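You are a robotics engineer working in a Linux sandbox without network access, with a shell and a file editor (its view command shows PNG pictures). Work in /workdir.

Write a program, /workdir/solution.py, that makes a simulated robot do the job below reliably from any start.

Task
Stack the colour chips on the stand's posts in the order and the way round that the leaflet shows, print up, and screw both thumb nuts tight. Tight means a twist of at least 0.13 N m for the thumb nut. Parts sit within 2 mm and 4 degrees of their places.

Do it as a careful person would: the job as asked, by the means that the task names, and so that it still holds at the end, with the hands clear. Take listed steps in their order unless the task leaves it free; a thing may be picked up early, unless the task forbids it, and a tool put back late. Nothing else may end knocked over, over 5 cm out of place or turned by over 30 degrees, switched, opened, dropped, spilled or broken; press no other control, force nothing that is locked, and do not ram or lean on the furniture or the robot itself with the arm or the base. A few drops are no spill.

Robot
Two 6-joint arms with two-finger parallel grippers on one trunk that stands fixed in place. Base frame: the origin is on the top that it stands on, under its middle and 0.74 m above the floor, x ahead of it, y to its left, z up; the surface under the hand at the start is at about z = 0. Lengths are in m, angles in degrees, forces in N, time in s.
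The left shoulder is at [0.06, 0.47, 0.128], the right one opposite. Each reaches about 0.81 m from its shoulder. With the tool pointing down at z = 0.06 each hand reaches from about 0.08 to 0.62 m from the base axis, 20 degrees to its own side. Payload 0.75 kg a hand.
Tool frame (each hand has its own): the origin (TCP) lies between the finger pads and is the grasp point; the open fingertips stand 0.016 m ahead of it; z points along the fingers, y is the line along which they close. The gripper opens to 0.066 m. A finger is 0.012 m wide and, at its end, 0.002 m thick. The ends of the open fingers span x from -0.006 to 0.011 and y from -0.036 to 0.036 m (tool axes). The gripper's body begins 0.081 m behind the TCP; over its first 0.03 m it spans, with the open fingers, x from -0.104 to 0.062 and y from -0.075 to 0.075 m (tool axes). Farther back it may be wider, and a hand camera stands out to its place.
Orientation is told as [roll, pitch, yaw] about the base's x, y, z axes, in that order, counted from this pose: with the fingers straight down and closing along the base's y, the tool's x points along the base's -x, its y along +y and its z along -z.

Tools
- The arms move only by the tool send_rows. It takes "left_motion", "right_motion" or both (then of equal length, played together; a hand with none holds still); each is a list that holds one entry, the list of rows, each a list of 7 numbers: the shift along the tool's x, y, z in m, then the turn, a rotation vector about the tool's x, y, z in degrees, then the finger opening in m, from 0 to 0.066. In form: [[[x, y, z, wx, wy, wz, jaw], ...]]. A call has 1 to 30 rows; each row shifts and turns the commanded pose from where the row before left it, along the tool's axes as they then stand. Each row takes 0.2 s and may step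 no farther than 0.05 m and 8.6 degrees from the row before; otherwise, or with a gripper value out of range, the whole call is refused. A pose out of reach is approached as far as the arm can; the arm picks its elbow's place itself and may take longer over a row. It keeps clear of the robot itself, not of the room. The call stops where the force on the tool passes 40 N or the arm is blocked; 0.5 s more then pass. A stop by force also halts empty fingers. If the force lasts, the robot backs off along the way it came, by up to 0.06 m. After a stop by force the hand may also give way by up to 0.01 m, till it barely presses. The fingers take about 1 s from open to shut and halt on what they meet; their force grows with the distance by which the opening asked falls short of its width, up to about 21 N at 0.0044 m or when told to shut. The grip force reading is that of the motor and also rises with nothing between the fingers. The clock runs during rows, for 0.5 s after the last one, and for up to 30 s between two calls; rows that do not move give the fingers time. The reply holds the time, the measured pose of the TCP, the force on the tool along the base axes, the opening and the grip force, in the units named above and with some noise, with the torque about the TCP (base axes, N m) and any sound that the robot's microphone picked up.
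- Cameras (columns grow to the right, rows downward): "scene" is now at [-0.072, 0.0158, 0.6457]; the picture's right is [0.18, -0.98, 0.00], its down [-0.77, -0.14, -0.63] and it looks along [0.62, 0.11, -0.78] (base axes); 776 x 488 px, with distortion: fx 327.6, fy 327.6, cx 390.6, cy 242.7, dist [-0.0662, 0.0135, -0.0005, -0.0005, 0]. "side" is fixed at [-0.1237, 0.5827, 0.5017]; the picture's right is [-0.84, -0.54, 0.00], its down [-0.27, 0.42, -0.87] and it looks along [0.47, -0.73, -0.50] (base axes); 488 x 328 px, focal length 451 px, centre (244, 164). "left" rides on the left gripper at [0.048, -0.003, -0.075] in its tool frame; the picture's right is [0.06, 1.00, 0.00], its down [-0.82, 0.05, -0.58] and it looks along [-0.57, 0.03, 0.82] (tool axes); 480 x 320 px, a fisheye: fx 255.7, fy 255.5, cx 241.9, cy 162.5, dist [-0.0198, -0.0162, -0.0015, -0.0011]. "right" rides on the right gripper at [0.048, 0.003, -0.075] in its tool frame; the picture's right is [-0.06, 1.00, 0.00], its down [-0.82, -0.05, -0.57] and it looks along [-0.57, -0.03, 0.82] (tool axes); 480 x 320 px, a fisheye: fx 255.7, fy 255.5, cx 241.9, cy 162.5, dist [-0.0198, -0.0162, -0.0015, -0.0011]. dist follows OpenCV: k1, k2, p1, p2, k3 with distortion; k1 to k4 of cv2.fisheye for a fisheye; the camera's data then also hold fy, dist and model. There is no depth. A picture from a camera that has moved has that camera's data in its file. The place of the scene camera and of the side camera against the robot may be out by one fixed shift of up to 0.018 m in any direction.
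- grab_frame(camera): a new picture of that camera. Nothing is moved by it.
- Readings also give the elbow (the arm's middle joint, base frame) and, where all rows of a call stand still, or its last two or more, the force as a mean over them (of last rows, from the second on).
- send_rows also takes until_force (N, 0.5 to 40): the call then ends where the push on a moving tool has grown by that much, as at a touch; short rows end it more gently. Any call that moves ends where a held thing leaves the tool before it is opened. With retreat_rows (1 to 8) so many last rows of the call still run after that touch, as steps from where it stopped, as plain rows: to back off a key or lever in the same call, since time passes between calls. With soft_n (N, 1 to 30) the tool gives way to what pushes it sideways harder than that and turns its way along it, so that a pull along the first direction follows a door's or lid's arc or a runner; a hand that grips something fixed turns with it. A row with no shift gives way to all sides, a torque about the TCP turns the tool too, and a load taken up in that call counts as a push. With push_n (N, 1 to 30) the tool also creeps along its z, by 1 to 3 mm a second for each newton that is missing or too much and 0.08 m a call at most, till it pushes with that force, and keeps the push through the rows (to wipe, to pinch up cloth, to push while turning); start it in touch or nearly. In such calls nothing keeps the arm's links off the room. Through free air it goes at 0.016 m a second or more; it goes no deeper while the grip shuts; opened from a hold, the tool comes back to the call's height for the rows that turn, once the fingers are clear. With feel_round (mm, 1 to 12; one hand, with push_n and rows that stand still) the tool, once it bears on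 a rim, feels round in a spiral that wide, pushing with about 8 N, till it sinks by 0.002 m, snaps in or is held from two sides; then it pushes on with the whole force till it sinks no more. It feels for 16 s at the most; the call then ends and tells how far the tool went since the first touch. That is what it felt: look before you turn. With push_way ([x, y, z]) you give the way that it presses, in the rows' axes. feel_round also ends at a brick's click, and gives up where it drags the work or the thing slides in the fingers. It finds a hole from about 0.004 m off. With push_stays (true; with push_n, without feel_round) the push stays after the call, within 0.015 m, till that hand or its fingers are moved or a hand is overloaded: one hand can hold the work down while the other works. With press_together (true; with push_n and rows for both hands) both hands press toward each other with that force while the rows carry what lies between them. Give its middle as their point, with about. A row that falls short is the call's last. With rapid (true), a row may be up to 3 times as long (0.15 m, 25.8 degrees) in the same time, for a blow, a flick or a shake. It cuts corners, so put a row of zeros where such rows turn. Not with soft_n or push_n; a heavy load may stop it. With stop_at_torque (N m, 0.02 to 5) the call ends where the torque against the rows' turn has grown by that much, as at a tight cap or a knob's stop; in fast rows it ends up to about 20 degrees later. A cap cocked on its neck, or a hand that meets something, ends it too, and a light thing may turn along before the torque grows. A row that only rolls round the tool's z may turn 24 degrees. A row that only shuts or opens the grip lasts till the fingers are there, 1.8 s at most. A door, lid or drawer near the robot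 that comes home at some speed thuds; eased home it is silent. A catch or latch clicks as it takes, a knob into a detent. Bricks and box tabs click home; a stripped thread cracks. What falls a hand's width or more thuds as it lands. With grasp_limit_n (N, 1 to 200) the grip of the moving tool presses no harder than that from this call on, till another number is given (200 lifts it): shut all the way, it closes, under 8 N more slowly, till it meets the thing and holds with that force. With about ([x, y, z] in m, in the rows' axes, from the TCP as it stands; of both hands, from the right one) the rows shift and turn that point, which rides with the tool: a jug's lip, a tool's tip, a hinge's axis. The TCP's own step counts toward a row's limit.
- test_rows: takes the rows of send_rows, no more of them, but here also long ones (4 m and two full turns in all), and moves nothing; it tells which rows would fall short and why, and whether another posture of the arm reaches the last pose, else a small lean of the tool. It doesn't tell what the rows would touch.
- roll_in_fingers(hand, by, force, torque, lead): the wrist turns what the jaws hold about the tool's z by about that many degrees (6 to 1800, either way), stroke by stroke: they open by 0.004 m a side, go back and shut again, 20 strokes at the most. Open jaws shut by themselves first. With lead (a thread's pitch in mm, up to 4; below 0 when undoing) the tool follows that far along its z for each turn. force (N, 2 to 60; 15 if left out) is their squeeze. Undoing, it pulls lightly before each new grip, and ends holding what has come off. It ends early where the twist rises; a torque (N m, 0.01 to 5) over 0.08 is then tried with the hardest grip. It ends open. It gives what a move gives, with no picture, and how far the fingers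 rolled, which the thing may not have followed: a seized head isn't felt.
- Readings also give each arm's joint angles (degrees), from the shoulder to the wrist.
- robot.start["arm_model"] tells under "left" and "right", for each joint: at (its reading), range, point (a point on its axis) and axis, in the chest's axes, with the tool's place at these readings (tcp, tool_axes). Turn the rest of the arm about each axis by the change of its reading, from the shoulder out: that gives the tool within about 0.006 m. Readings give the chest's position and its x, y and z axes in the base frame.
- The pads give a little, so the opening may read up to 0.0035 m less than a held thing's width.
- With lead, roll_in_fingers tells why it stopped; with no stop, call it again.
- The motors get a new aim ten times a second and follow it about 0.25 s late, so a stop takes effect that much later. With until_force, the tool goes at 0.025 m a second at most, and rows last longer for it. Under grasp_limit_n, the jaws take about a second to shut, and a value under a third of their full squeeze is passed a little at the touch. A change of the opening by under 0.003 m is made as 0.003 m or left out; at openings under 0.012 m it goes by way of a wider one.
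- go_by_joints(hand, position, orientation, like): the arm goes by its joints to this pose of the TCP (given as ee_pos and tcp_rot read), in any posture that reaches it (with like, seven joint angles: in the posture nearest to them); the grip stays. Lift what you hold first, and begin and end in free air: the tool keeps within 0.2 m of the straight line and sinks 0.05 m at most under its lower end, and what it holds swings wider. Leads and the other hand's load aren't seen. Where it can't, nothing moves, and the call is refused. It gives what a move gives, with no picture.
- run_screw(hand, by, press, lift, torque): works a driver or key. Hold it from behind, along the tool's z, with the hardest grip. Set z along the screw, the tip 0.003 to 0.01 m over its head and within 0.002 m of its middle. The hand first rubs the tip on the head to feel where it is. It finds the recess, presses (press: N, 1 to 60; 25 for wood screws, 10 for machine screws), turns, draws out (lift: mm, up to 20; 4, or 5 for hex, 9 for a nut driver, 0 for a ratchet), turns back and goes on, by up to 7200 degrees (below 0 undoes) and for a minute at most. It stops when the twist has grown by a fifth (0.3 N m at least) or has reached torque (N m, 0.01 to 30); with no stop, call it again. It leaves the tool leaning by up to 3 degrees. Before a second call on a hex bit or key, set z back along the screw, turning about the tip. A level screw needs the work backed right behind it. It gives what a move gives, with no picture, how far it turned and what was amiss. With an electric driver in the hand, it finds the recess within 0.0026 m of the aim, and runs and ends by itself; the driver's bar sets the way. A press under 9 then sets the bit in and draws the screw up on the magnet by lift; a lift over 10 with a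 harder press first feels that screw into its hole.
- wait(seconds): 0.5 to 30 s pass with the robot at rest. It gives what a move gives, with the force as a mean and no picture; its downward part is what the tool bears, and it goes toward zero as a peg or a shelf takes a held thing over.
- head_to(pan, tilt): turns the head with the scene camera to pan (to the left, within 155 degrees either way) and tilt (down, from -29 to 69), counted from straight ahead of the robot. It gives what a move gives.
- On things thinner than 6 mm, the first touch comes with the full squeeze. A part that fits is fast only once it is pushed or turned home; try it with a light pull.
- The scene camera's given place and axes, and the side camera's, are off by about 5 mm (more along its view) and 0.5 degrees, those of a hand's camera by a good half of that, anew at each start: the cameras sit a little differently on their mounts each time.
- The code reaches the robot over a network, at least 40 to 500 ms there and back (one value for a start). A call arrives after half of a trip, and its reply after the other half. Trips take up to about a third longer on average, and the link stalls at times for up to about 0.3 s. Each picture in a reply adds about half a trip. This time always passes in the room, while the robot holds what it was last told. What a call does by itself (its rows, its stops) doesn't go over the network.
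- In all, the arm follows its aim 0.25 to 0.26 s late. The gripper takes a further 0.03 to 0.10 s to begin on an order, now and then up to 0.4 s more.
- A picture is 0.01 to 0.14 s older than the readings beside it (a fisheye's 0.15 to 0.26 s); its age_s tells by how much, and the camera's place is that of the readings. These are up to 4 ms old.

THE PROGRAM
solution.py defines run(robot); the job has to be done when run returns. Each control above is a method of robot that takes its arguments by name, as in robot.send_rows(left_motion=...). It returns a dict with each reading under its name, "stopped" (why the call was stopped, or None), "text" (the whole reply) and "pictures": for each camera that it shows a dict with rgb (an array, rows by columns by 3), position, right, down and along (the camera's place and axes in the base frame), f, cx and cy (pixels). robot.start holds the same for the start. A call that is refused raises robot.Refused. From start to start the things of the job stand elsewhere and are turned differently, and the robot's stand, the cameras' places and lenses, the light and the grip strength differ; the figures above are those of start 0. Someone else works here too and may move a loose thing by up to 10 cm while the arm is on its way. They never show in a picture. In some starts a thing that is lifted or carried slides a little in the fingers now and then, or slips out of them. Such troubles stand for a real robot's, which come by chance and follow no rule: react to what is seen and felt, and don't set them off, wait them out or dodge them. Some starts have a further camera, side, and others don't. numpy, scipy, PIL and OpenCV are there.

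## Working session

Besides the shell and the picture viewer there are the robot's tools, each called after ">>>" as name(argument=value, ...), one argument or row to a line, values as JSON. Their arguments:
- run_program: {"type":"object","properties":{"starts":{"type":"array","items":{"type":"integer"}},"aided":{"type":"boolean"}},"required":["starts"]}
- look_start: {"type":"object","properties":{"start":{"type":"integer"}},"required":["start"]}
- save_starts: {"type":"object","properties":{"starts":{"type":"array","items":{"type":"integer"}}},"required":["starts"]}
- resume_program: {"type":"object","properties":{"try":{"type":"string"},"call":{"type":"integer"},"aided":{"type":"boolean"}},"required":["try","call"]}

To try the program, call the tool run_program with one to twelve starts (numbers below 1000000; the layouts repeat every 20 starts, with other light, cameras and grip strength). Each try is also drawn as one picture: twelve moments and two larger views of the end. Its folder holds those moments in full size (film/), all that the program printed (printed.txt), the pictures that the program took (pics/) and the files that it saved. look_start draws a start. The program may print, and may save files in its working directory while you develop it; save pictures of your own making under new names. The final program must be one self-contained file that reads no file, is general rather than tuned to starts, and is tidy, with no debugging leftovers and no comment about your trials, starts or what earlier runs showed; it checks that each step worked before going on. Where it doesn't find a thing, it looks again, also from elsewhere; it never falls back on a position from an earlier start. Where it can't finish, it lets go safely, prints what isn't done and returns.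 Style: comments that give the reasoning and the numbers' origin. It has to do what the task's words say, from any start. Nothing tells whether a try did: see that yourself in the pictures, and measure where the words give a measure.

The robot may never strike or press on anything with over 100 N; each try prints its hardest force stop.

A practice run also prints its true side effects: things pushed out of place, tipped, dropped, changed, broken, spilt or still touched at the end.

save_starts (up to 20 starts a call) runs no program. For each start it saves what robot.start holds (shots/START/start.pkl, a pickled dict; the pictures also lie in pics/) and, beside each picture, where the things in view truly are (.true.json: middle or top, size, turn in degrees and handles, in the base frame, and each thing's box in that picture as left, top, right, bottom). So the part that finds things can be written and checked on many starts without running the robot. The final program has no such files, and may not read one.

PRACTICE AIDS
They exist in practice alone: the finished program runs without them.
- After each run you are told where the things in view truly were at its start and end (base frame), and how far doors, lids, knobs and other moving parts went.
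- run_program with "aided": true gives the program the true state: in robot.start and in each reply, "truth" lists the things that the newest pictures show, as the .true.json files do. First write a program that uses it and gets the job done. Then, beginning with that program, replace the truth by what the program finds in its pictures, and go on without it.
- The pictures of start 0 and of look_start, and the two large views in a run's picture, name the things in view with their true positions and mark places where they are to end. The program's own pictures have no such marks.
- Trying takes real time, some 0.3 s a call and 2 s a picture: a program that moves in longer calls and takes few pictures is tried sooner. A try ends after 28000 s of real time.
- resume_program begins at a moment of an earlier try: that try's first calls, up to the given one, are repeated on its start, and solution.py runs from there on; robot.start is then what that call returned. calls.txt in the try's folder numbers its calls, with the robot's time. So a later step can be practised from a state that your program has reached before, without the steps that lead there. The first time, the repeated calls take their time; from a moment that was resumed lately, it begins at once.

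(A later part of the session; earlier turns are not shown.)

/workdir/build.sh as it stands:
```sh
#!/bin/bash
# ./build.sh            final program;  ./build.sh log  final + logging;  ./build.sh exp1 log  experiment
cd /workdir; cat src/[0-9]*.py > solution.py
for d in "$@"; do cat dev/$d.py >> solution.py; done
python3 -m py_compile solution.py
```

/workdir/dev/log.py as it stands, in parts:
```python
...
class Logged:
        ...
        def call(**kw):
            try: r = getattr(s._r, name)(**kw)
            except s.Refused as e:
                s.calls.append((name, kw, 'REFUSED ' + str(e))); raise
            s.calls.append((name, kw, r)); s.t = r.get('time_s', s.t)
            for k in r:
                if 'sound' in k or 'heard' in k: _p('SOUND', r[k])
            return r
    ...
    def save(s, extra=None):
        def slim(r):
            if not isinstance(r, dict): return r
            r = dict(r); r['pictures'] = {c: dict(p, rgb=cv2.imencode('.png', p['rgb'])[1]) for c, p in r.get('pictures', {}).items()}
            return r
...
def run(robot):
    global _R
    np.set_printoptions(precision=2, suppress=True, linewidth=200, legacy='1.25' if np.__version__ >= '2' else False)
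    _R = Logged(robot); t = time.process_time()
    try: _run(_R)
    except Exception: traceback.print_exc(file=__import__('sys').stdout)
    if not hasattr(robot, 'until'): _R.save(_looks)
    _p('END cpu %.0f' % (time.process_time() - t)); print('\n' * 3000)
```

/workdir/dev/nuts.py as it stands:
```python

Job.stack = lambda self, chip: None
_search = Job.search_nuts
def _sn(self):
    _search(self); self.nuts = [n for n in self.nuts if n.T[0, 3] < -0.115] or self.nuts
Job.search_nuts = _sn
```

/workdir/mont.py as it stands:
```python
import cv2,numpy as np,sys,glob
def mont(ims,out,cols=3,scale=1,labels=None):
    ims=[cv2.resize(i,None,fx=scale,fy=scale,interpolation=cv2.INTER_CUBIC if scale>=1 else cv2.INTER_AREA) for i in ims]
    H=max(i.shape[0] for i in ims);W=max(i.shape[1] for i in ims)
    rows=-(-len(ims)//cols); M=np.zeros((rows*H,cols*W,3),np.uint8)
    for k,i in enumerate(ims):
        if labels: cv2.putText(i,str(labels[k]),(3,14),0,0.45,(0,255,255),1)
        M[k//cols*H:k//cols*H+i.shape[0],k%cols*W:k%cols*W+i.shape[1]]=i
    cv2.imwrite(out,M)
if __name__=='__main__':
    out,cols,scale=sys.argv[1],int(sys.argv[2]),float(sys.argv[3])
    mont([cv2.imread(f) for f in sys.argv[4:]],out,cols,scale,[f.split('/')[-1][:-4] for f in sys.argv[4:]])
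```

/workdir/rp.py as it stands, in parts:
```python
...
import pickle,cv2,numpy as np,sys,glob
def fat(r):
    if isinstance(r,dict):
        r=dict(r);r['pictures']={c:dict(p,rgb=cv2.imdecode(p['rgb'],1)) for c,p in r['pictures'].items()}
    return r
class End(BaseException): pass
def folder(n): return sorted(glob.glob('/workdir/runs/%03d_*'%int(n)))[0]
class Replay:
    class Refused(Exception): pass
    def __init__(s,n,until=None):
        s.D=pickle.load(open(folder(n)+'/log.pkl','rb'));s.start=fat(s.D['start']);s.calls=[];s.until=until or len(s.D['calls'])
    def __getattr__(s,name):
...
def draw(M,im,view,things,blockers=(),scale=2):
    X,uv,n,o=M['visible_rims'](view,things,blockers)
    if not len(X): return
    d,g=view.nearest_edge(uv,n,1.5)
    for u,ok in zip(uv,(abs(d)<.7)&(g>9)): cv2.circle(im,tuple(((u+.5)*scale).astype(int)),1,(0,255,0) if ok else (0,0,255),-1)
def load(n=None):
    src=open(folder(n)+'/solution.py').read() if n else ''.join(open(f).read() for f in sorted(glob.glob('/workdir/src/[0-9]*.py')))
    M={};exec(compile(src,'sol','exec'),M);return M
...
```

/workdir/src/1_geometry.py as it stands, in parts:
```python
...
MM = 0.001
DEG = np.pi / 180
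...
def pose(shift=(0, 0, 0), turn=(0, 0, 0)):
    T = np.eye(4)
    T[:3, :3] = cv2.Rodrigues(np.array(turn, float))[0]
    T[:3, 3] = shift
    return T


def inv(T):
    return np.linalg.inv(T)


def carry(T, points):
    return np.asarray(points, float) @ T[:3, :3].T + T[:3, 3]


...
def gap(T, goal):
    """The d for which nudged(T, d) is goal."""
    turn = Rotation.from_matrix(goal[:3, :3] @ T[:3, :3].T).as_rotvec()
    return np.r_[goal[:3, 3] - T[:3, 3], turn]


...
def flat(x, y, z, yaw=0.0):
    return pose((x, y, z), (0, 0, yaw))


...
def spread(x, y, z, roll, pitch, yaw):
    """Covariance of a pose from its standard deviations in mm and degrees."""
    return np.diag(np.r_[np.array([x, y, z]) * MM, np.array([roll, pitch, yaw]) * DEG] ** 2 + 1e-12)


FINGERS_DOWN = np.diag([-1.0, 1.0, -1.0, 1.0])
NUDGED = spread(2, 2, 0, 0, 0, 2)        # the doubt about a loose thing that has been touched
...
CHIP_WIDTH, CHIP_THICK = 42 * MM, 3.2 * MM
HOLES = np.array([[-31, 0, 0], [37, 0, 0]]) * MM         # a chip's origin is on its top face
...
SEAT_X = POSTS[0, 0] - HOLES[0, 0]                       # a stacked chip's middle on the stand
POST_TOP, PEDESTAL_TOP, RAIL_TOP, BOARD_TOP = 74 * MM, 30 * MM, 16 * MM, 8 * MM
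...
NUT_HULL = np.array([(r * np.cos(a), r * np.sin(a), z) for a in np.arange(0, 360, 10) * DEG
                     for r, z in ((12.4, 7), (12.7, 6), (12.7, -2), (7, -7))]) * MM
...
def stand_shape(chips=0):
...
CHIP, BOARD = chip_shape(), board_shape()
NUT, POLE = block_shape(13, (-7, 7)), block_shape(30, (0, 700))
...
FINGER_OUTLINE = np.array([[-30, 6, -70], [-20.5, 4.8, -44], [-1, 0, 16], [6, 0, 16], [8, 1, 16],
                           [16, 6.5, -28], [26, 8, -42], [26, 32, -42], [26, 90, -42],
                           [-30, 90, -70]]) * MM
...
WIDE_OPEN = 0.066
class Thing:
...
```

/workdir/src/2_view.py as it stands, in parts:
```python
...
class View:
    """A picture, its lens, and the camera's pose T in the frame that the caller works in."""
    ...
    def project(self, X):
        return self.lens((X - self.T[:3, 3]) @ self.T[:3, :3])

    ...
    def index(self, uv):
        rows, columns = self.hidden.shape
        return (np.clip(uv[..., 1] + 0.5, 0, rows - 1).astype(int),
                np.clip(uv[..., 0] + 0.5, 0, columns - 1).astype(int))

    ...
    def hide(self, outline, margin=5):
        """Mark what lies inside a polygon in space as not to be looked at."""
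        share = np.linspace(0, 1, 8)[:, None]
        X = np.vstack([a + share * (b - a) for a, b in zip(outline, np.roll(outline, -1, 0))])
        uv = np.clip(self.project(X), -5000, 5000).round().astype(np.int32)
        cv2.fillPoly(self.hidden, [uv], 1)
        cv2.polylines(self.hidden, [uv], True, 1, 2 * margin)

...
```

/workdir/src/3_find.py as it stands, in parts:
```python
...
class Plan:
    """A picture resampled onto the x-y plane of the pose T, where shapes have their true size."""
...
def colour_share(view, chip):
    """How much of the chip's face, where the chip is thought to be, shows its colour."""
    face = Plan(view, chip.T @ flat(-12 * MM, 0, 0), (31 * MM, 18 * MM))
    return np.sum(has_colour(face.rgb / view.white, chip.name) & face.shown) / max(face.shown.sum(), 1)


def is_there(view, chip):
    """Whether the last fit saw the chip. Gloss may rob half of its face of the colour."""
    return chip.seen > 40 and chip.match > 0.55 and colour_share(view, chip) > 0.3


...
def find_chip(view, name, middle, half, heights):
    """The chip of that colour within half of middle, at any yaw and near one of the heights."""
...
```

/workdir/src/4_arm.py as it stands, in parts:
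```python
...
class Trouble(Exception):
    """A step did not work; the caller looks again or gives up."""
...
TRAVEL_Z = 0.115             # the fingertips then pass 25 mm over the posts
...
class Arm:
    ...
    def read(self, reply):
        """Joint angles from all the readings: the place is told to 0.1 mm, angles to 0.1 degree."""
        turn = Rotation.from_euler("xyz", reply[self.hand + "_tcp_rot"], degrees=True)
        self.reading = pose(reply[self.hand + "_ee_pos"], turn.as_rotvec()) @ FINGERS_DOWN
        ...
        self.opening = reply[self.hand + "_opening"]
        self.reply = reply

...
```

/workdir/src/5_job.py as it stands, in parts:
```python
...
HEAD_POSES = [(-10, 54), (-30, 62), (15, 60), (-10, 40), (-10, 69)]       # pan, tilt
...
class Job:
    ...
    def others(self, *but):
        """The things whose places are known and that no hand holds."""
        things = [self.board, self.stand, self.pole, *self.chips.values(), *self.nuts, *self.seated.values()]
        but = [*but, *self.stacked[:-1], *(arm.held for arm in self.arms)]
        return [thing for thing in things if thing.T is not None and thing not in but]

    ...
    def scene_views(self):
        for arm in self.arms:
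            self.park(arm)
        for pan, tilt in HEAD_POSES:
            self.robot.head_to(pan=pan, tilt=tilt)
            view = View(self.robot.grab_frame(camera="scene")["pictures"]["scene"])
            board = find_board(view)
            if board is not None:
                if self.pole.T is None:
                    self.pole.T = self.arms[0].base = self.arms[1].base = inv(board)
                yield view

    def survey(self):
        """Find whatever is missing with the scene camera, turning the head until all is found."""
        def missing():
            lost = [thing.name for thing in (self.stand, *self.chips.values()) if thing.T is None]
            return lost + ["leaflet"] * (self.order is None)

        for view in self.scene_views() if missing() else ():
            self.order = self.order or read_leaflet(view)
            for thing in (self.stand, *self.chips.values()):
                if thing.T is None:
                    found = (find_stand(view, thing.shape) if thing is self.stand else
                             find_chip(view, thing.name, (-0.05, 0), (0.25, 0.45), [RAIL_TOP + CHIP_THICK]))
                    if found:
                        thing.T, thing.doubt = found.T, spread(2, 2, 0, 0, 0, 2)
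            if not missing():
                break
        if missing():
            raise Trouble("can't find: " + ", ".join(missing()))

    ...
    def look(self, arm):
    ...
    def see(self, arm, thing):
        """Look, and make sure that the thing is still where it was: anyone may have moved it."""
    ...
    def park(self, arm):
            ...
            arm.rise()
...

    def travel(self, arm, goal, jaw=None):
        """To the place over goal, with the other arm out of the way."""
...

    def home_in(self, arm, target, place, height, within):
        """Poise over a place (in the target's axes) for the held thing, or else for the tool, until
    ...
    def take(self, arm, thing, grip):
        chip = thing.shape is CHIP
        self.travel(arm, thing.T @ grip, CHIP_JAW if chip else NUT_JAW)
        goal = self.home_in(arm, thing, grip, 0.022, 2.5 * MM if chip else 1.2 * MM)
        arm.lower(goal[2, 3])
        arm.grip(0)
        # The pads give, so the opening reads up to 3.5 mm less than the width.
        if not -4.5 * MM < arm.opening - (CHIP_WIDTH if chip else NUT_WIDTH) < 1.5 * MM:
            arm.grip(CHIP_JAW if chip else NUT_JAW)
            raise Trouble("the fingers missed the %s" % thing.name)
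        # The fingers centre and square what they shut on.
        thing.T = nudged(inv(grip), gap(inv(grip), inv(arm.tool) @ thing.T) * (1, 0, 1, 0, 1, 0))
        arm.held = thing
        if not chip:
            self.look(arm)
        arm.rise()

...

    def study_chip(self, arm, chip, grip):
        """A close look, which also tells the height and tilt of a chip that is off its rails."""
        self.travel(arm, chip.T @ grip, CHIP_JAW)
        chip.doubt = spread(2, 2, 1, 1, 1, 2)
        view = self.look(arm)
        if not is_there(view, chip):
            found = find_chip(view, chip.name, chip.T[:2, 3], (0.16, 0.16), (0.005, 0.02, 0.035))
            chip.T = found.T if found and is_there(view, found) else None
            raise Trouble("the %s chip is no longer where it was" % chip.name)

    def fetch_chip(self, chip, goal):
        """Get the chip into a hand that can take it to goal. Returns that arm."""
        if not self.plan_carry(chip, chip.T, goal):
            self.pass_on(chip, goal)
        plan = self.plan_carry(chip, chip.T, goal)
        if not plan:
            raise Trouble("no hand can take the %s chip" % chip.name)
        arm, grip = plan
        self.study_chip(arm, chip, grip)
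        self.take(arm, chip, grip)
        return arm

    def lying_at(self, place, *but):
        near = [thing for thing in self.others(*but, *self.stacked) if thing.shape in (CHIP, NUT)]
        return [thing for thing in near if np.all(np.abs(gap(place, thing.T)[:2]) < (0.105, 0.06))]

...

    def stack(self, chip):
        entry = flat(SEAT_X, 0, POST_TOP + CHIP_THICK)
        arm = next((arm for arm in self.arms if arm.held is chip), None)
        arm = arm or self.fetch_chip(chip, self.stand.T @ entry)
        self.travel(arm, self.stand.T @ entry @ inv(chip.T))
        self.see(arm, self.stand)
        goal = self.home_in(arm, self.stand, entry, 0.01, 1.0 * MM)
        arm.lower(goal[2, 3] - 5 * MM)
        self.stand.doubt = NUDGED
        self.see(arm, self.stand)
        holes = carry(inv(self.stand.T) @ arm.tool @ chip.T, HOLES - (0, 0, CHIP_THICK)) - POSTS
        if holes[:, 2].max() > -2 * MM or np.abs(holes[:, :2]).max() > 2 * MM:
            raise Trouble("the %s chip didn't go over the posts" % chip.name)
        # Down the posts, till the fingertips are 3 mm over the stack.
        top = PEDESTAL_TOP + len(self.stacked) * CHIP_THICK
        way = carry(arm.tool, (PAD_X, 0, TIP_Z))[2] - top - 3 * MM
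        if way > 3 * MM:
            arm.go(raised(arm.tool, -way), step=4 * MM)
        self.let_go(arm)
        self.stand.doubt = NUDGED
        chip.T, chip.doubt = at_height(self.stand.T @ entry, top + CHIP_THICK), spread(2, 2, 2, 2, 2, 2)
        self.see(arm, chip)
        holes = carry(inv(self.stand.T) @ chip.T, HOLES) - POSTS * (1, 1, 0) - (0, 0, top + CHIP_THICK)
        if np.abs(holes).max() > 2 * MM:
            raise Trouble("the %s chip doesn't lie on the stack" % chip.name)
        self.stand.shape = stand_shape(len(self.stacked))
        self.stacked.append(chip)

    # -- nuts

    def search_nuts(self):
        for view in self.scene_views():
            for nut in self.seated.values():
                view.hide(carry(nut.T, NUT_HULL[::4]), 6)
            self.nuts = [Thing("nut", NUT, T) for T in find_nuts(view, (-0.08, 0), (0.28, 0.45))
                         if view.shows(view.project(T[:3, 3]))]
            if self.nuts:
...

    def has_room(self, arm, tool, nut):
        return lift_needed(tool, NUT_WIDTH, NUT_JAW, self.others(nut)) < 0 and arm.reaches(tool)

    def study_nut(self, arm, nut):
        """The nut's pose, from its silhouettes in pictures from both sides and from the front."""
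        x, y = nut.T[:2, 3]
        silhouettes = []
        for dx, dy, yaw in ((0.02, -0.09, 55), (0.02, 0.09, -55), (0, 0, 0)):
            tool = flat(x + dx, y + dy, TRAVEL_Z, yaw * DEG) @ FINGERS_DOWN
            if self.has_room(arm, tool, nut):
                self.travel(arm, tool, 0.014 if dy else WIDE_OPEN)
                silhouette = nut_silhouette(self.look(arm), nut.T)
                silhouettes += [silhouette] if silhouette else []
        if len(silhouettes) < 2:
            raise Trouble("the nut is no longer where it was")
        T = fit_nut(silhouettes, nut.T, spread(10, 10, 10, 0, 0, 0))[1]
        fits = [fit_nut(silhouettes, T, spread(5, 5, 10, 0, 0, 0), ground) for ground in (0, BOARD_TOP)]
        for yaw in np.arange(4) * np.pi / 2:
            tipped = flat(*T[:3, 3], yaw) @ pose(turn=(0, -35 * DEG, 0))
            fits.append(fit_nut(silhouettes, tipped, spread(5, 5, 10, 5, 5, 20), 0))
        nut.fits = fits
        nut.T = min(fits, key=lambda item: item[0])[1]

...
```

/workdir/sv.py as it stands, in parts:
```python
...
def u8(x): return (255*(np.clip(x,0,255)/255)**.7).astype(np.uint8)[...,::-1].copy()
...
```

```bash
cd /workdir && grep -v '^$' runs/009*/printed.txt | cut -c1-220
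```

```text
   0     0 SCENE_VIEWS
   4     6 CALIBRATE right
   6    14   mount True [ 1.34 -0.66  0.85]
   7    14     look r True 0.95 d [ 1.3 -3.6  0.2] tool [ -68.6 -182.6  179.7   -1.    -0.8   -3.5] stand [-12.6   0.9   0. ] 0.93
   9    19     look r True 0.90 d [-0.1  1.2  0.1] tool [ -50.  -217.3  139.2    0.4    0.8   50.2] stand [-12.9   1.    0.1] 0.77
  11    24     look r True 0.92 d [0.8 0.4 0.3] tool [ -48.2 -147.9  140.8    0.5    0.2  -40.1] stand [-12.9   0.9   0.1] 0.99
  11    24 CALIBRATE left
  14    31   mount True [2.99 3.7  0.57]
  15    31     look l True 0.94 d [-2.9 -2.3  4.2] tool [-71.8 177.9 183.7  -2.9   1.8   3.2] stand [-12.7   0.5   0.1] 0.80
  17    35     look l True 0.88 d [-1.  -2.1 -0.4] tool [-49.  217.8 139.2  -1.   -1.5 -49.7] stand [-12.8   0.4   0.1] 0.76
  19    40     look l True 0.92 d [-0.3 -0.8 -0.3] tool [-50.9 147.6 139.7   0.3   0.1  40.1] stand [-12.8   0.5   0.1] 0.90
  19    40 STACK black
  22    48     look r True 0.90 d [-1.7  1.7 -2.2] tool [ 42.5 187.6 113.1  -0.5 -20.5  -0.2] stand [-12.9   0.5   0.1] 0.69
  22    48 TAKE right black [-18.2   0.    8.9   0.  160.    0. ]
  25    55     look r True 0.91 d [ 0.  -0.1  0.3] tool [ 47.8 189.3  47.3   2.  -21.1  -0.3] stand [-12.9   0.5   0.2] 0.41
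  25    55     miss 1.2 res [ 0.02 -0.33  0.37  0.1  -0.26  0.03] sag [-0.   -0.44  0.05  0.05 -0.18 -0.01]
  26    58     lower True -0.4 F [-4.0, -8.7, 3.8]
  27    60     grip 0 0.0409 tool [ 45.8 187.   26.7   0.4 -20.2  -0.2]
  30    65     look r True 0.91 d [-0.1 -0.3 -0.4] tool [-27.4  -0.4 114.7   0.1 -20.3  -0. ] stand [-12.9   0.4   0.2] 0.83 held [ 13.5  -0.3 -13.6  -0.6  20.2   0.1] 0.89
  32    71     look r True 0.91 d [-0.2 -0.1 -0.1] tool [-26.5   1.5  97.1   2.2 -21.1  -0.2] stand [-12.9   0.5   0.2] 0.82 held [ 13.5  -0.3 -13.7  -0.5  20.3   0.1] 0.84
  32    71     miss 0.7 res [-0.    0.28 -0.13 -0.06  0.17  0.05] sag [-0.01 -0.31 -0.01  0.02 -0.12  0.01]
  33    75     lower True 1.4 F [-1.1, -3.7, 1.0]
  34    75     look r True 0.92 d [ 0.1  0.2 -0. ] tool [-26.6   0.1  81.6   0.3 -20.2  -0.1] stand [-13.    0.4  -0.1] 0.82 held [ 13.4  -0.3 -13.6  -0.5  20.4   0.2] 0.89
  35    79 LET_GO right
  36    81     grip 0.058 0.0577 tool [-26.9  -0.3  48.3   0.5 -20.3  -0.1]
  38    83     look r True 0.90 d [-0.1  0.  -0.2] tool [-27.2  -2.  115.6   0.7 -20.4  -0.3] stand [-13.    0.3  -0.2] 1.00
Trying again: the black is no longer where it was
  38    83 RECOVER
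  38    83 SCENE_VIEWS
  41    88 STACK black
  41    88 PASS_ON black [-9.   0.3 77.2 -0.   0.  -0.2]
Trying again: no hand can take the black chip
  41    88 RECOVER
  41    88 STACK black
  41    88 PASS_ON black [-9.   0.3 77.2 -0.   0.  -0.2]
Trying again: no hand can take the black chip
  41    88 RECOVER
  41    88 STACK black
  41    88 PASS_ON black [-9.   0.3 77.2 -0.   0.  -0.2]
Trying again: no hand can take the black chip
  41    88 RECOVER
  41    88 STACK black
  41    88 PASS_ON black [-9.   0.3 77.2 -0.   0.  -0.2]
Trying again: no hand can take the black chip
  41    88 RECOVER
Traceback (most recent call last):
  File "solution.py", line 1459, in run
    try: _run(_R)
         ~~~~^^^^
  File "solution.py", line 1404, in run
    Job(robot).do()
    ~~~~~~~~~~~~~^^
  File "solution.py", line 1396, in do
    self.persist(self.stack, self.chips[name])
    ~~~~~~~~~~~~^^^^^^^^^^^^^^^^^^^^^^^^^^^^^^
  File "solution.py", line 1382, in persist
    raise Trouble("gave up")
<run_path>.Trouble: gave up
  41    88 END cpu 15
```

```bash
cd /workdir && cat > show.py <<'E'
"""show.py RUNDIR_GLOB scale call...  -> v/s.png with overlays (prefix r = raw)"""
from sv import *
def logof(g):
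    d=sorted(glob.glob('runs/'+g))[0];return pickle.load(open(d+'/log.pkl','rb'))
def shape_of(n): return {'board':BOARD,'stand':stand_shape(),'nut':NUT}.get(n,POLE if 'pole' in n else CHIP)
def view_at(D,c):
    n,k,r=D['calls'][c-1];v=View(fat(r)['pictures'][k['camera']]);L=D['extra'].get(c);th=[];held=None
    if L:
        v.T=L['mount'];v.white=L['white']
        for side in (1,-1): v.hide((FINGER_OUTLINE+(0,L['opening']/2,0))*(1,side,1))
        v.T=L['T'];v.mount=L['mount'];th=[Thing(n,shape_of(n),T) for n,T,m in L['things']]
        for t,(n,T,m) in zip(th,L['things']): t.match=m
        if L['held']: held=Thing(L['held'][0],shape_of(L['held'][0]),v.T@inv(L['mount'])@L['held'][1])
    return v,th,held
if __name__=='__main__':
    D=logof(sys.argv[1]);sc=float(sys.argv[2]);ims=[]
    for c in sys.argv[3:]:
        raw=c[0]=='r';v,th,held=view_at(D,int(c.lstrip('r')))
        im=cv2.resize(u8(v.rgb),None,fx=sc,fy=sc,interpolation=cv2.INTER_CUBIC)
        if th and not raw:
            th+=[held] if held else [];draw(M,im,v,th,(),sc)
            for t in th:
                if t.shape is NUT: cv2.polylines(im,[cv2.convexHull(((v.project(carry(t.T,NUT_HULL))+.5)*sc).astype(np.int32))],True,(255,0,255),1)
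        ims.append(im)
    mont(ims,'v/s.png',max(1,min(len(ims),int(1950/ims[0].shape[1]))),1,sys.argv[3:])
E
python3 show.py '009*' 2 32 38; python3 - <<'E'
from show import *
D=logof('009*');v,th,_=view_at(D,38);c=[t for t in th if t.name=='black'][0]
print(c.match,c.T[:3,3],colour_share(v,c),v.white)
face = Plan(v, c.T @ flat(-12 * MM, 0, 0), (31 * MM, 18 * MM));print(np.percentile(face.rgb[face.shown]/v.white,[10,50,90],axis=0))
E
```

```text
Traceback (most recent call last):
  File "/workdir/show.py", line 16, in <module>
    D=logof(sys.argv[1]);sc=float(sys.argv[2]);ims=[]
  File "/workdir/show.py", line 4, in logof
    d=sorted(glob.glob('runs/'+g))[0];return pickle.load(open(d+'/log.pkl','rb'))
                                                         ~~~~^^^^^^^^^^^^^^^^^^^
FileNotFoundError: [Errno 2] No such file or directory: 'runs/009_start15/log.pkl'
Traceback (most recent call last):
  File "<stdin>", line 2, in <module>
  File "/workdir/show.py", line 4, in logof
    d=sorted(glob.glob('runs/'+g))[0];return pickle.load(open(d+'/log.pkl','rb'))
                                                         ~~~~^^^^^^^^^^^^^^^^^^^
FileNotFoundError: [Errno 2] No such file or directory: 'runs/009_start15/log.pkl'
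```

View /workdir/v/s.png

```text
The path /workdir/v/s.png does not exist. Please provide a valid path.
```

```bash
cd /workdir && ls -la runs/009*/ runs/009*/pics | head -60; ls -la runs/008_start0/*.pkl runs/006*/*.pkl; ls; cat runs/009*/calls.txt | head -8 | cut -c1-200
```

```text
runs/009_start15/:
total 1476
drwxr-xr-x  4 agent agent    4096 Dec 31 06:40 .
drwxr-xr-x 17 agent agent    4096 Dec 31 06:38 ..
-rw-r--r--  1 agent agent     819 Jan  1  1970 calls.txt
drwxr-xr-x  2 agent agent    4096 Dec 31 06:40 film
-rw-r--r--  1 agent agent 1405811 Jan  1  1970 film.png
drwxr-xr-x  2 agent agent    4096 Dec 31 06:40 pics
-rw-r--r--  1 agent agent    6518 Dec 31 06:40 printed.txt
-rw-r--r--  1 agent agent   70127 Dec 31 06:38 solution.py

runs/009_start15/pics:
total 5076
drwxr-xr-x 2 agent agent   4096 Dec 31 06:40 .
drwxr-xr-x 4 agent agent   4096 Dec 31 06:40 ..
-rw-r--r-- 1 agent agent    276 Jan  1  1970 000_left.json
-rw-r--r-- 1 agent agent 241162 Jan  1  1970 000_left.png
-rw-r--r-- 1 agent agent    279 Jan  1  1970 000_right.json
-rw-r--r-- 1 agent agent 210619 Jan  1  1970 000_right.png
-rw-r--r-- 1 agent agent    281 Jan  1  1970 000_scene.json
-rw-r--r-- 1 agent agent 456911 Jan  1  1970 000_scene.png
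-rw-r--r-- 1 agent agent    200 Jan  1  1970 000_side.json
-rw-r--r-- 1 agent agent 284429 Jan  1  1970 000_side.png
-rw-r--r-- 1 agent agent    281 Jan  1  1970 005_scene.json
-rw-r--r-- 1 agent agent 441286 Jan  1  1970 005_scene.png
-rw-r--r-- 1 agent agent    279 Jan  1  1970 008_right.json
-rw-r--r-- 1 agent agent 193496 Jan  1  1970 008_right.png
-rw-r--r-- 1 agent agent    277 Jan  1  1970 009_right.json
-rw-r--r-- 1 agent agent 195966 Jan  1  1970 009_right.png
-rw-r--r-- 1 agent agent    276 Jan  1  1970 011_right.json
-rw-r--r-- 1 agent agent 214027 Jan  1  1970 011_right.png
-rw-r--r-- 1 agent agent    278 Jan  1  1970 014_right.json
-rw-r--r-- 1 agent agent 202948 Jan  1  1970 014_right.png
-rw-r--r-- 1 agent agent    276 Jan  1  1970 018_left.json
-rw-r--r-- 1 agent agent 236964 Jan  1  1970 018_left.png
-rw-r--r-- 1 agent agent    275 Jan  1  1970 019_left.json
-rw-r--r-- 1 agent agent 237679 Jan  1  1970 019_left.png
-rw-r--r-- 1 agent agent    277 Jan  1  1970 021_left.json
-rw-r--r-- 1 agent agent 246590 Jan  1  1970 021_left.png
-rw-r--r-- 1 agent agent    275 Jan  1  1970 024_left.json
-rw-r--r-- 1 agent agent 243556 Jan  1  1970 024_left.png
-rw-r--r-- 1 agent agent    274 Jan  1  1970 028_right.json
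-rw-r--r-- 1 agent agent 203976 Jan  1  1970 028_right.png
-rw-r--r-- 1 agent agent    277 Jan  1  1970 032_right.json
-rw-r--r-- 1 agent agent 192912 Jan  1  1970 032_right.png
-rw-r--r-- 1 agent agent    278 Jan  1  1970 038_right.json
-rw-r--r-- 1 agent agent 207601 Jan  1  1970 038_right.png
-rw-r--r-- 1 agent agent    275 Jan  1  1970 041_right.json
-rw-r--r-- 1 agent agent 205936 Jan  1  1970 041_right.png
-rw-r--r-- 1 agent agent    277 Jan  1  1970 043_right.json
-rw-r--r-- 1 agent agent 201535 Jan  1  1970 043_right.png
-rw-r--r-- 1 agent agent    277 Jan  1  1970 048_right.json
-rw-r--r-- 1 agent agent 208460 Jan  1  1970 048_right.png
-rw-r--r-- 1 agent agent    281 Jan  1  1970 052_scene.json
-rw-r--r-- 1 agent agent 439736 Jan  1  1970 052_scene.png
-rw-r--r-- 1 agent agent 15507642 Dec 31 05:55 runs/006_start0/log.pkl
-rw-r--r-- 1 agent agent  7894220 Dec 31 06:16 runs/008_start0/log.pkl
__pycache__
ba.pkl
ba.py
base.py
build.sh
dev
fing.py
geo.py
kin.py
kin2.py
mont.py
pics
rp.py
runs
shots
show.py
solution.py
src
start0
sv.py
t1.py
t10.py
t11.py
t12.py
t2.py
t3.py
t4.py
t5.py
t6.py
t7.py
t8.py
t9.py
v
views.pkl
1 2.2 s send_rows
2 4.9 s send_rows
3 6.2 s head_to
4 6.6 s grab_frame
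5 14.3 s send_rows
6 14.7 s grab_frame
7 15.2 s grab_frame
8 18.9 s send_rows
```

```bash
cd /workdir && python3 - <<'E'
s=open('dev/log.py').read()
s=s.replace("if not hasattr(robot, 'until')","if type(robot).__name__ != 'Replay'")
s=s.replace("dict(p, rgb=cv2.imencode('.png', p['rgb'])[1])","dict(p, rgb=None, total=int(np.asarray(p['rgb']).sum()))")
open('dev/log.py','w').write(s)
s=open('rp.py').read()
s=s.replace("""dict(p,rgb=cv2.imdecode(p['rgb'],1)) for""","""dict(p,rgb=pix(p)) for""")
s=s.replace("def fat(r):","""def pix(p):
    if isinstance(p['rgb'],str):
        a=cv2.imread(p['rgb'])[...,::-1].copy();assert int(a.sum())==p['total'],p['rgb'];return a
    return cv2.imdecode(p['rgb'],1)
def logof(n):
    d=folder(n);D=pickle.load(open(d+'/log.pkl','rb'))
    files=sorted(glob.glob(d+'/pics/*.png'),key=lambda f:int(f.split('/')[-1].split('_')[0]))
    want=[(c,p) for r in [D['start']]+[c[2] for c in D['calls']] if isinstance(r,dict) for c,p in r['pictures'].items() if p['rgb'] is None]
    for cam in ('left','right','scene','side'):
        for (c,p),f in zip([w for w in want if w[0]==cam][::-1],[f for f in files if f.endswith(cam+'.png')][::-1]): p['rgb']=f
    return D
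def fat(r):""")
s=s.replace("def folder(n): return sorted(glob.glob('/workdir/runs/%03d_*'%int(n)))[0]","def folder(n):\n    a,_,b=str(n).partition(':');return sorted(glob.glob('/workdir/runs/%03d_*%s'%(int(a),'start'+b if b else '')))[0]")
s=s.replace("s.D=pickle.load(open(folder(n)+'/log.pkl','rb'))","s.D=logof(n)")
open('rp.py','w').write(s)
s=open('show.py').read()
a=s.index('def logof');b=s.index('def shape_of');s=s[:a]+s[b:]
s=s.replace('RUNDIR_GLOB','RUN[:START]')
open('show.py','w').write(s)
E
python3 mont.py v/s.png 2 2 runs/009*/pics/041_right.png runs/009*/pics/048_right.png
```

```text
(no output)
```

View /workdir/v/s.png

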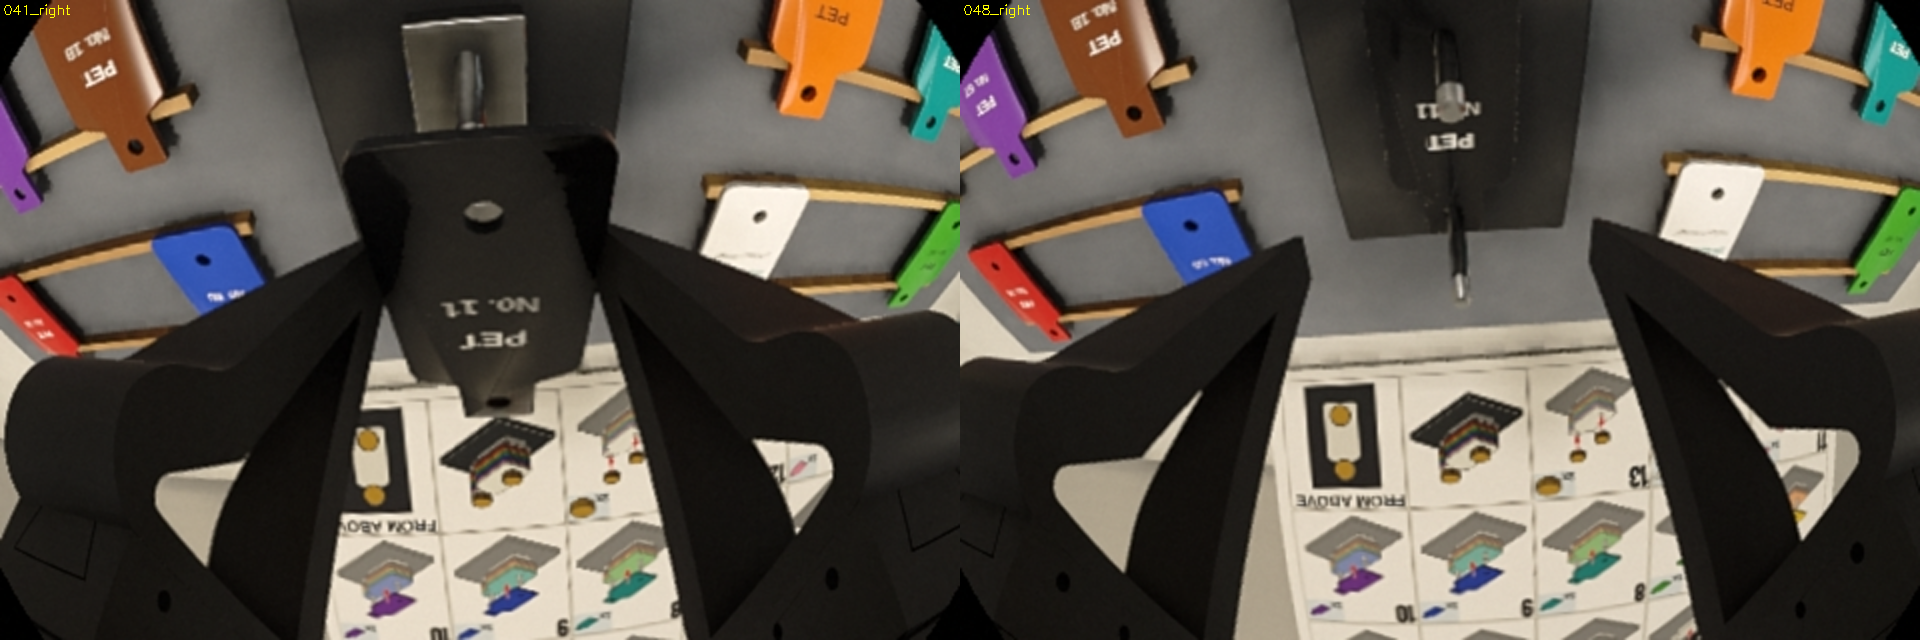

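```bash
cd /workdir && python3 - <<'E'
s=open('src/5_job.py').read()
a=s.index("    def study_chip(self"); b=s.index("    def fetch_chip(")
s=s[:a]+'''    def look_over(self, T):
        """Bring the camera of whichever arm gets there over a place. Returns that arm."""
        for back, lean in ((0, 0), (0.03, 20 * DEG), (0.08, 30 * DEG)):
            tool = pose((T[0, 3] - back, T[1, 3], TRAVEL_Z), (0, -lean, 0)) @ FINGERS_DOWN
            for arm in self.arms:
                if self.has_room(arm, tool):
                    self.travel(arm, tool, WIDE_OPEN)
                    return arm
        raise Trouble("no hand gets near enough to look")

    def study_chip(self, chip):
        """A close look, which tells the height and tilt of a chip that is off its rails."""
        T = chip.T
        if np.linalg.norm(gap(T, self.stand.T)[:2]) < 0.06 and self.is_stacked(self.look_over(self.stand.T), chip):
            return
        chip.T = None
        view = self.look(self.look_over(T))
        found = find_chip(view, chip.name, T[:2, 3], (0.14, 0.14), (0.005, 0.02, 0.035, 0.055, 0.075))
        if found and is_there(view, found):
            chip.T, chip.doubt = found.T, spread(1, 1, 1, 1, 1, 1)

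    def is_stacked(self, arm, chip):
        """Look whether the chip lies on top of the stack, and if so count it in."""
        seat = flat(SEAT_X, 0, PEDESTAL_TOP + (len(self.stacked) + 1) * CHIP_THICK)
        chip.T, chip.doubt, self.stand.doubt = self.stand.T @ seat, spread(2, 2, 1, 1, 1, 2), NUDGED
        view = self.look(arm)
        off = np.abs(carry(chip.T, HOLES) - carry(self.stand.T @ seat, HOLES)).max()
        fits = is_there(view, chip) and off < 2 * MM
        chip.T, chip.doubt = self.stand.T @ seat, NUDGED
        # The black chip has no edges against the stand's foot, but it hides the light pedestal.
        if fits or (chip.name == "black" and colour_share(view, chip) > 0.5):
            self.stand.shape = stand_shape(len(self.stacked) + 1)
            self.stacked.append(chip)
        else:
            chip.T = None
        return chip in self.stacked

'''+s[b:]
s=s.replace("""        self.study_chip(arm, chip, grip)
        self.take""","""        self.take""")
s=s.replace("*self.stacked[:-1]","*self.stacked").replace("self.others(*but, *self.stacked)","self.others(*but)")
s=s.replace("""        goal = self.home_in(arm, thing, grip,""","""        self.see(arm, thing)
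        goal = self.home_in(arm, thing, grip,""")
a=s.index("""        self.stand.doubt = NUDGED
        chip.T, chip.doubt = at_height"""); b=s.index("    # -- nuts")
s=s[:a]+'''        if not self.is_stacked(arm, chip):
            raise Trouble("the %s chip doesn't lie on the stack" % chip.name)

'''+s[b:]
s=s.replace("""    def stack(self, chip):
""","""    def stack(self, chip):
        if chip in self.stacked:
            return
""")
s=s.replace("""                        thing.T, thing.doubt = found.T, spread(2, 2, 0, 0, 0, 2)
            if not missing():
                break
""","""                        thing.T, thing.doubt = found.T, NUDGED
                        if thing.shape is CHIP and all(arm.white is not None for arm in self.arms):
                            self.study_chip(thing)
            if not missing():
                break
""")
s=s.replace("""        for arm in self.arms:
            self.park(arm)
        for pan, tilt in HEAD_POSES:
""","""        for pan, tilt in HEAD_POSES:
            for arm in self.arms:
                self.park(arm)
""")
s=s.replace("def has_room(self, arm, tool, nut):","def has_room(self, arm, tool, nut=None):")
open('src/5_job.py','w').write(s)
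E
./build.sh nuts log
```

```text
(no output)
```

>>> run_program(
  starts=[4,18,6,8],
)

```text
start 4: the program ran to its end; ended at 105 s after 54 calls; force stops 0; side effects: none; picture: runs/010_start4/film.png
truly, at the start (base frame, m): black chip middle [0.408, 0.131, 0.018], turned -90.0 degrees; brown chip middle [0.28, -0.167, 0.018], turned -90.0 degrees; red chip middle [0.408, -0.315, 0.018], turned -90.0 degrees; orange chip middle [0.28, 0.057, 0.018], turned -90.0 degrees; yellow chip middle [0.28, -0.315, 0.018], turned -90.0 degrees; green chip middle [0.408, 0.205, 0.018], turned -90.0 degrees; teal chip middle [0.28, 0.131, 0.018], turned -90.0 degrees; blue chip middle [0.408, -0.167, 0.018], turned -90.0 degrees; purple chip middle [0.28, -0.241, 0.018], turned -90.0 degrees; pink chip middle [0.28, 0.205, 0.018], turned -90.0 degrees; cover chip middle [0.408, 0.057, 0.018], turned -90.0 degrees; thumb nut middle [0.101, -0.1, 0.007], turned -142.0 degrees; thumb nut middle [0.195, -0.267, 0.01], turned -107.0 degrees; chip stand middle [0.332, -0.055, 0.041], turned -90.0 degrees; kit board middle [0.345, -0.055, 0.008], turned -90.0 degrees; colour chip leaflet middle [0.605, 0.007, 0.133], turned -88.0 degrees
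truly, at the end (base frame, m): black chip middle [0.408, 0.131, 0.018], turned -90.0 degrees; brown chip middle [0.28, -0.167, 0.018], turned -90.0 degrees; red chip middle [0.408, -0.315, 0.018], turned -90.0 degrees; orange chip middle [0.28, 0.057, 0.018], turned -90.0 degrees; yellow chip middle [0.28, -0.315, 0.018], turned -90.0 degrees; green chip middle [0.408, 0.205, 0.018], turned -90.0 degrees; teal chip middle [0.28, 0.131, 0.018], turned -90.0 degrees; blue chip middle [0.408, -0.167, 0.018], turned -90.0 degrees; purple chip middle [0.28, -0.241, 0.018], turned -90.0 degrees; pink chip middle [0.28, 0.205, 0.018], turned -90.0 degrees; cover chip middle [0.408, 0.057, 0.018], turned -90.0 degrees; thumb nut middle [0.101, -0.1, 0.007], turned -142.0 degrees; thumb nut middle [0.195, -0.267, 0.01], turned -107.0 degrees; chip stand middle [0.332, -0.055, 0.041], turned -90.0 degrees; kit board middle [0.345, -0.055, 0.008], turned -90.0 degrees; teal t-shirt middle [0.447, 0.468, 0.044], its own corners (two of the hem, then the upper outer ends) [[0.353, 0.459, 0.004], [0.457, 0.487, 0.002], [0.366, 0.339, 0.012], [0.378, 0.527, 0.001]], the middle of its top edge [0.557, 0.435, 0.004], 12% lying open

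start 18: the program ran to its end; ended at 90 s after 54 calls; force stops 0; side effects: none; picture: runs/010_start18/film.png
truly, at the start (base frame, m): black chip middle [0.408, 0.131, 0.018], turned -90.0 degrees; brown chip middle [0.28, -0.167, 0.018], turned -90.0 degrees; red chip middle [0.408, -0.315, 0.018], turned -90.0 degrees; orange chip middle [0.28, 0.057, 0.018], turned -90.0 degrees; yellow chip middle [0.28, -0.315, 0.018], turned -90.0 degrees; green chip middle [0.408, 0.205, 0.018], turned -90.0 degrees; teal chip middle [0.28, 0.131, 0.018], turned -90.0 degrees; blue chip middle [0.408, -0.167, 0.018], turned -90.0 degrees; purple chip middle [0.28, -0.241, 0.018], turned -90.0 degrees; pink chip middle [0.28, 0.205, 0.018], turned -90.0 degrees; cover chip middle [0.408, 0.057, 0.018], turned -90.0 degrees; thumb nut middle [0.195, 0.005, 0.01], turned 27.0 degrees; thumb nut middle [0.138, -0.199, 0.007], turned 43.0 degrees; chip stand middle [0.332, -0.055, 0.041], turned -90.0 degrees; kit board middle [0.345, -0.055, 0.008], turned -90.0 degrees; teal t-shirt middle [0.447, 0.468, 0.044], its own corners (two of the hem, then the upper outer ends) [[0.353, 0.46, 0.004], [0.457, 0.487, 0.002], [0.366, 0.339, 0.012], [0.378, 0.528, 0.001]], the middle of its top edge [0.557, 0.436, 0.004], 12% lying open
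truly, at the end (base frame, m): black chip middle [0.408, 0.131, 0.018], turned -90.0 degrees; brown chip middle [0.28, -0.167, 0.018], turned -90.0 degrees; red chip middle [0.408, -0.315, 0.018], turned -90.0 degrees; orange chip middle [0.28, 0.057, 0.018], turned -90.0 degrees; yellow chip middle [0.28, -0.315, 0.018], turned -90.0 degrees; green chip middle [0.408, 0.205, 0.018], turned -90.0 degrees; teal chip middle [0.28, 0.131, 0.018], turned -90.0 degrees; blue chip middle [0.408, -0.167, 0.018], turned -90.0 degrees; purple chip middle [0.28, -0.241, 0.018], turned -90.0 degrees; pink chip middle [0.28, 0.205, 0.018], turned -90.0 degrees; cover chip middle [0.408, 0.057, 0.018], turned -90.0 degrees; thumb nut middle [0.195, 0.005, 0.01], turned 27.0 degrees; thumb nut middle [0.138, -0.199, 0.007], turned 43.0 degrees; chip stand middle [0.332, -0.055, 0.041], turned -90.0 degrees; kit board middle [0.345, -0.055, 0.008], turned -90.0 degrees; teal t-shirt middle [0.447, 0.468, 0.044], its own corners (two of the hem, then the upper outer ends) [[0.353, 0.46, 0.004], [0.457, 0.487, 0.002], [0.366, 0.339, 0.012], [0.378, 0.528, 0.001]], the middle of its top edge [0.557, 0.436, 0.004], 12% lying open

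start 6: the program ran to its end; ended at 107 s after 64 calls; force stops 0; side effects: none; picture: runs/010_start6/film.png
truly, at the start (base frame, m): black chip middle [0.408, 0.031, 0.018], turned -90.0 degrees; brown chip middle [0.28, -0.267, 0.018], turned -90.0 degrees; red chip middle [0.408, -0.415, 0.018], turned -90.0 degrees; orange chip middle [0.28, -0.043, 0.018], turned -90.0 degrees; yellow chip middle [0.28, -0.415, 0.018], turned -90.0 degrees; green chip middle [0.408, 0.105, 0.018], turned -90.0 degrees; teal chip middle [0.28, 0.031, 0.018], turned -90.0 degrees; blue chip middle [0.408, -0.267, 0.018], turned -90.0 degrees; purple chip middle [0.28, -0.341, 0.018], turned -90.0 degrees; pink chip middle [0.28, 0.105, 0.018], turned -90.0 degrees; cover chip middle [0.408, -0.043, 0.018], turned -90.0 degrees; thumb nut middle [0.16, -0.249, 0.007], turned -60.0 degrees; thumb nut middle [0.213, -0.176, 0.015], turned 58.0 degrees; chip stand middle [0.332, -0.155, 0.041], turned -90.0 degrees; kit board middle [0.345, -0.155, 0.008], turned -90.0 degrees; colour chip leaflet middle [0.621, -0.146, 0.133], turned -90.0 degrees
truly, at the end (base frame, m): black chip middle [0.408, 0.031, 0.018], turned -90.0 degrees; brown chip middle [0.28, -0.267, 0.018], turned -90.0 degrees; red chip middle [0.408, -0.415, 0.018], turned -90.0 degrees; orange chip middle [0.28, -0.043, 0.018], turned -90.0 degrees; yellow chip middle [0.28, -0.415, 0.018], turned -90.0 degrees; green chip middle [0.408, 0.105, 0.018], turned -90.0 degrees; teal chip middle [0.28, 0.031, 0.018], turned -90.0 degrees; blue chip middle [0.408, -0.267, 0.018], turned -90.0 degrees; purple chip middle [0.28, -0.341, 0.018], turned -90.0 degrees; pink chip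 middle [0.28, 0.105, 0.018], turned -90.0 degrees; cover chip middle [0.408, -0.043, 0.018], turned -90.0 degrees; thumb nut middle [0.16, -0.249, 0.007], turned -60.0 degrees; thumb nut middle [0.213, -0.176, 0.015], turned 58.0 degrees; chip stand middle [0.332, -0.155, 0.041], turned -90.0 degrees; kit board middle [0.345, -0.155, 0.008], turned -90.0 degrees; teal t-shirt middle [0.447, 0.368, 0.044], its own corners (two of the hem, then the upper outer ends) [[0.353, 0.359, 0.004], [0.457, 0.387, 0.002], [0.366, 0.239, 0.012], [0.378, 0.427, 0.001]], the middle of its top edge [0.557, 0.335, 0.004], 12% lying open

start 8: the program ran to its end; ended at 110 s after 64 calls; force stops 0; side effects: none; picture: runs/010_start8/film.png
truly, at the start (base frame, m): black chip middle [0.408, 0.131, 0.018], turned -90.0 degrees; brown chip middle [0.28, -0.167, 0.018], turned -90.0 degrees; red chip middle [0.408, -0.315, 0.018], turned -90.0 degrees; orange chip middle [0.28, 0.057, 0.018], turned -90.0 degrees; yellow chip middle [0.28, -0.315, 0.018], turned -90.0 degrees; green chip middle [0.408, 0.205, 0.018], turned -90.0 degrees; teal chip middle [0.28, 0.131, 0.018], turned -90.0 degrees; blue chip middle [0.408, -0.167, 0.018], turned -90.0 degrees; purple chip middle [0.28, -0.241, 0.018], turned -90.0 degrees; pink chip middle [0.28, 0.205, 0.018], turned -90.0 degrees; cover chip middle [0.408, 0.057, 0.018], turned -90.0 degrees; thumb nut middle [0.112, -0.021, 0.007], turned 48.0 degrees; thumb nut middle [0.146, -0.11, 0.007], turned -44.0 degrees; chip stand middle [0.332, -0.055, 0.041], turned -90.0 degrees; kit board middle [0.345, -0.055, 0.008], turned -90.0 degrees; teal t-shirt middle [0.447, 0.468, 0.044], its own corners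 (two of the hem, then the upper outer ends) [[0.353, 0.46, 0.004], [0.457, 0.487, 0.002], [0.366, 0.339, 0.012], [0.378, 0.528, 0.001]], the middle of its top edge [0.557, 0.436, 0.004], 12% lying open
truly, at the end (base frame, m): black chip middle [0.408, 0.131, 0.018], turned -90.0 degrees; brown chip middle [0.28, -0.167, 0.018], turned -90.0 degrees; red chip middle [0.408, -0.315, 0.018], turned -90.0 degrees; orange chip middle [0.28, 0.057, 0.018], turned -90.0 degrees; yellow chip middle [0.28, -0.315, 0.018], turned -90.0 degrees; green chip middle [0.408, 0.205, 0.018], turned -90.0 degrees; teal chip middle [0.28, 0.131, 0.018], turned -90.0 degrees; blue chip middle [0.408, -0.167, 0.018], turned -90.0 degrees; purple chip middle [0.28, -0.241, 0.018], turned -90.0 degrees; pink chip middle [0.28, 0.205, 0.018], turned -90.0 degrees; cover chip middle [0.408, 0.057, 0.018], turned -90.0 degrees; thumb nut middle [0.112, -0.021, 0.007], turned 48.0 degrees; thumb nut middle [0.146, -0.11, 0.007], turned -44.0 degrees; chip stand middle [0.332, -0.055, 0.041], turned -90.0 degrees; kit board middle [0.345, -0.055, 0.008], turned -90.0 degrees; teal t-shirt middle [0.447, 0.468, 0.044], its own corners (two of the hem, then the upper outer ends) [[0.353, 0.46, 0.004], [0.457, 0.487, 0.002], [0.366, 0.339, 0.012], [0.378, 0.528, 0.001]], the middle of its top edge [0.557, 0.436, 0.004], 12% lying open
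```

```bash
cd /workdir && grep -v '^$' runs/010_start6/printed.txt | sed -n 12,20p | cut -c1-180;  python3 show.py 10:6 1.3 24 26 28; cp v/s.png v/a.png; grep -v '^$' runs/010_start4/printed.txt | sed -n 12,20p | cut -c1-180
```

```text
  19    35 STACK black
  19    35 STACK brown
  19    35 STACK red
  19    35 STACK orange
  19    35 STACK yellow
  19    35 STACK green
  19    35 STACK teal
  19    35 STACK blue
  19    35 STACK purple
  19    41 STACK black
  19    41 STACK brown
  19    41 STACK red
  19    41 STACK orange
  19    41 STACK yellow
  19    41 STACK green
  19    41 STACK teal
  19    41 STACK blue
  19    41 STACK purple
```

View /workdir/v/s.png

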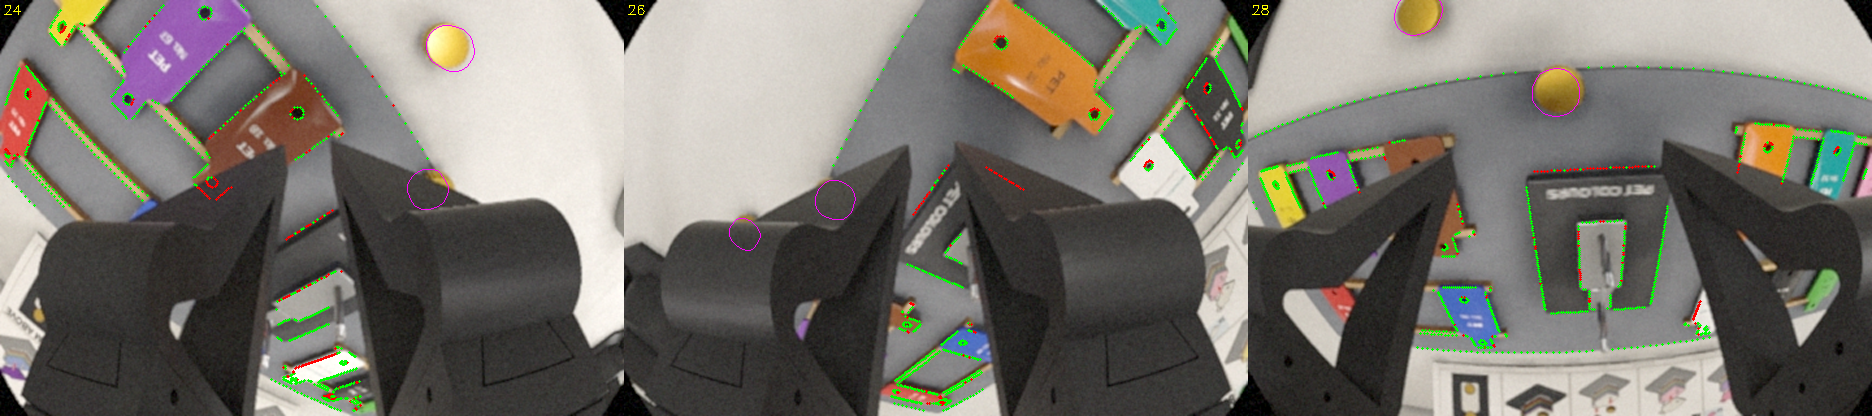

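```bash
cd /workdir && python3 - <<'E'
s=open('src/5_job.py').read()
s=s.replace("""        for dx, dy, yaw in ((0.02, -0.09, 55), (0.02, 0.09, -55), (0, 0, 0)):
            tool = flat(x + dx, y + dy, TRAVEL_Z, yaw * DEG) @ FINGERS_DOWN
""","""        for side in (1, -1, 0):
            tool = flat(x, y, TRAVEL_Z, side * 50 * DEG) @ flat(-0.005, -0.11 * side, 0) @ FINGERS_DOWN
""").replace("0.014 if dy else WIDE_OPEN","WIDE_OPEN")
open('src/5_job.py','w').write(s)
E
sed -i 's/^Job.stack = .*/Job.survey_ = Job.survey\ndef _sv(self): self.survey_(); self.order = []\nJob.survey = _sv/' dev/nuts.py
./build.sh nuts log
```

```text
(no output)
```

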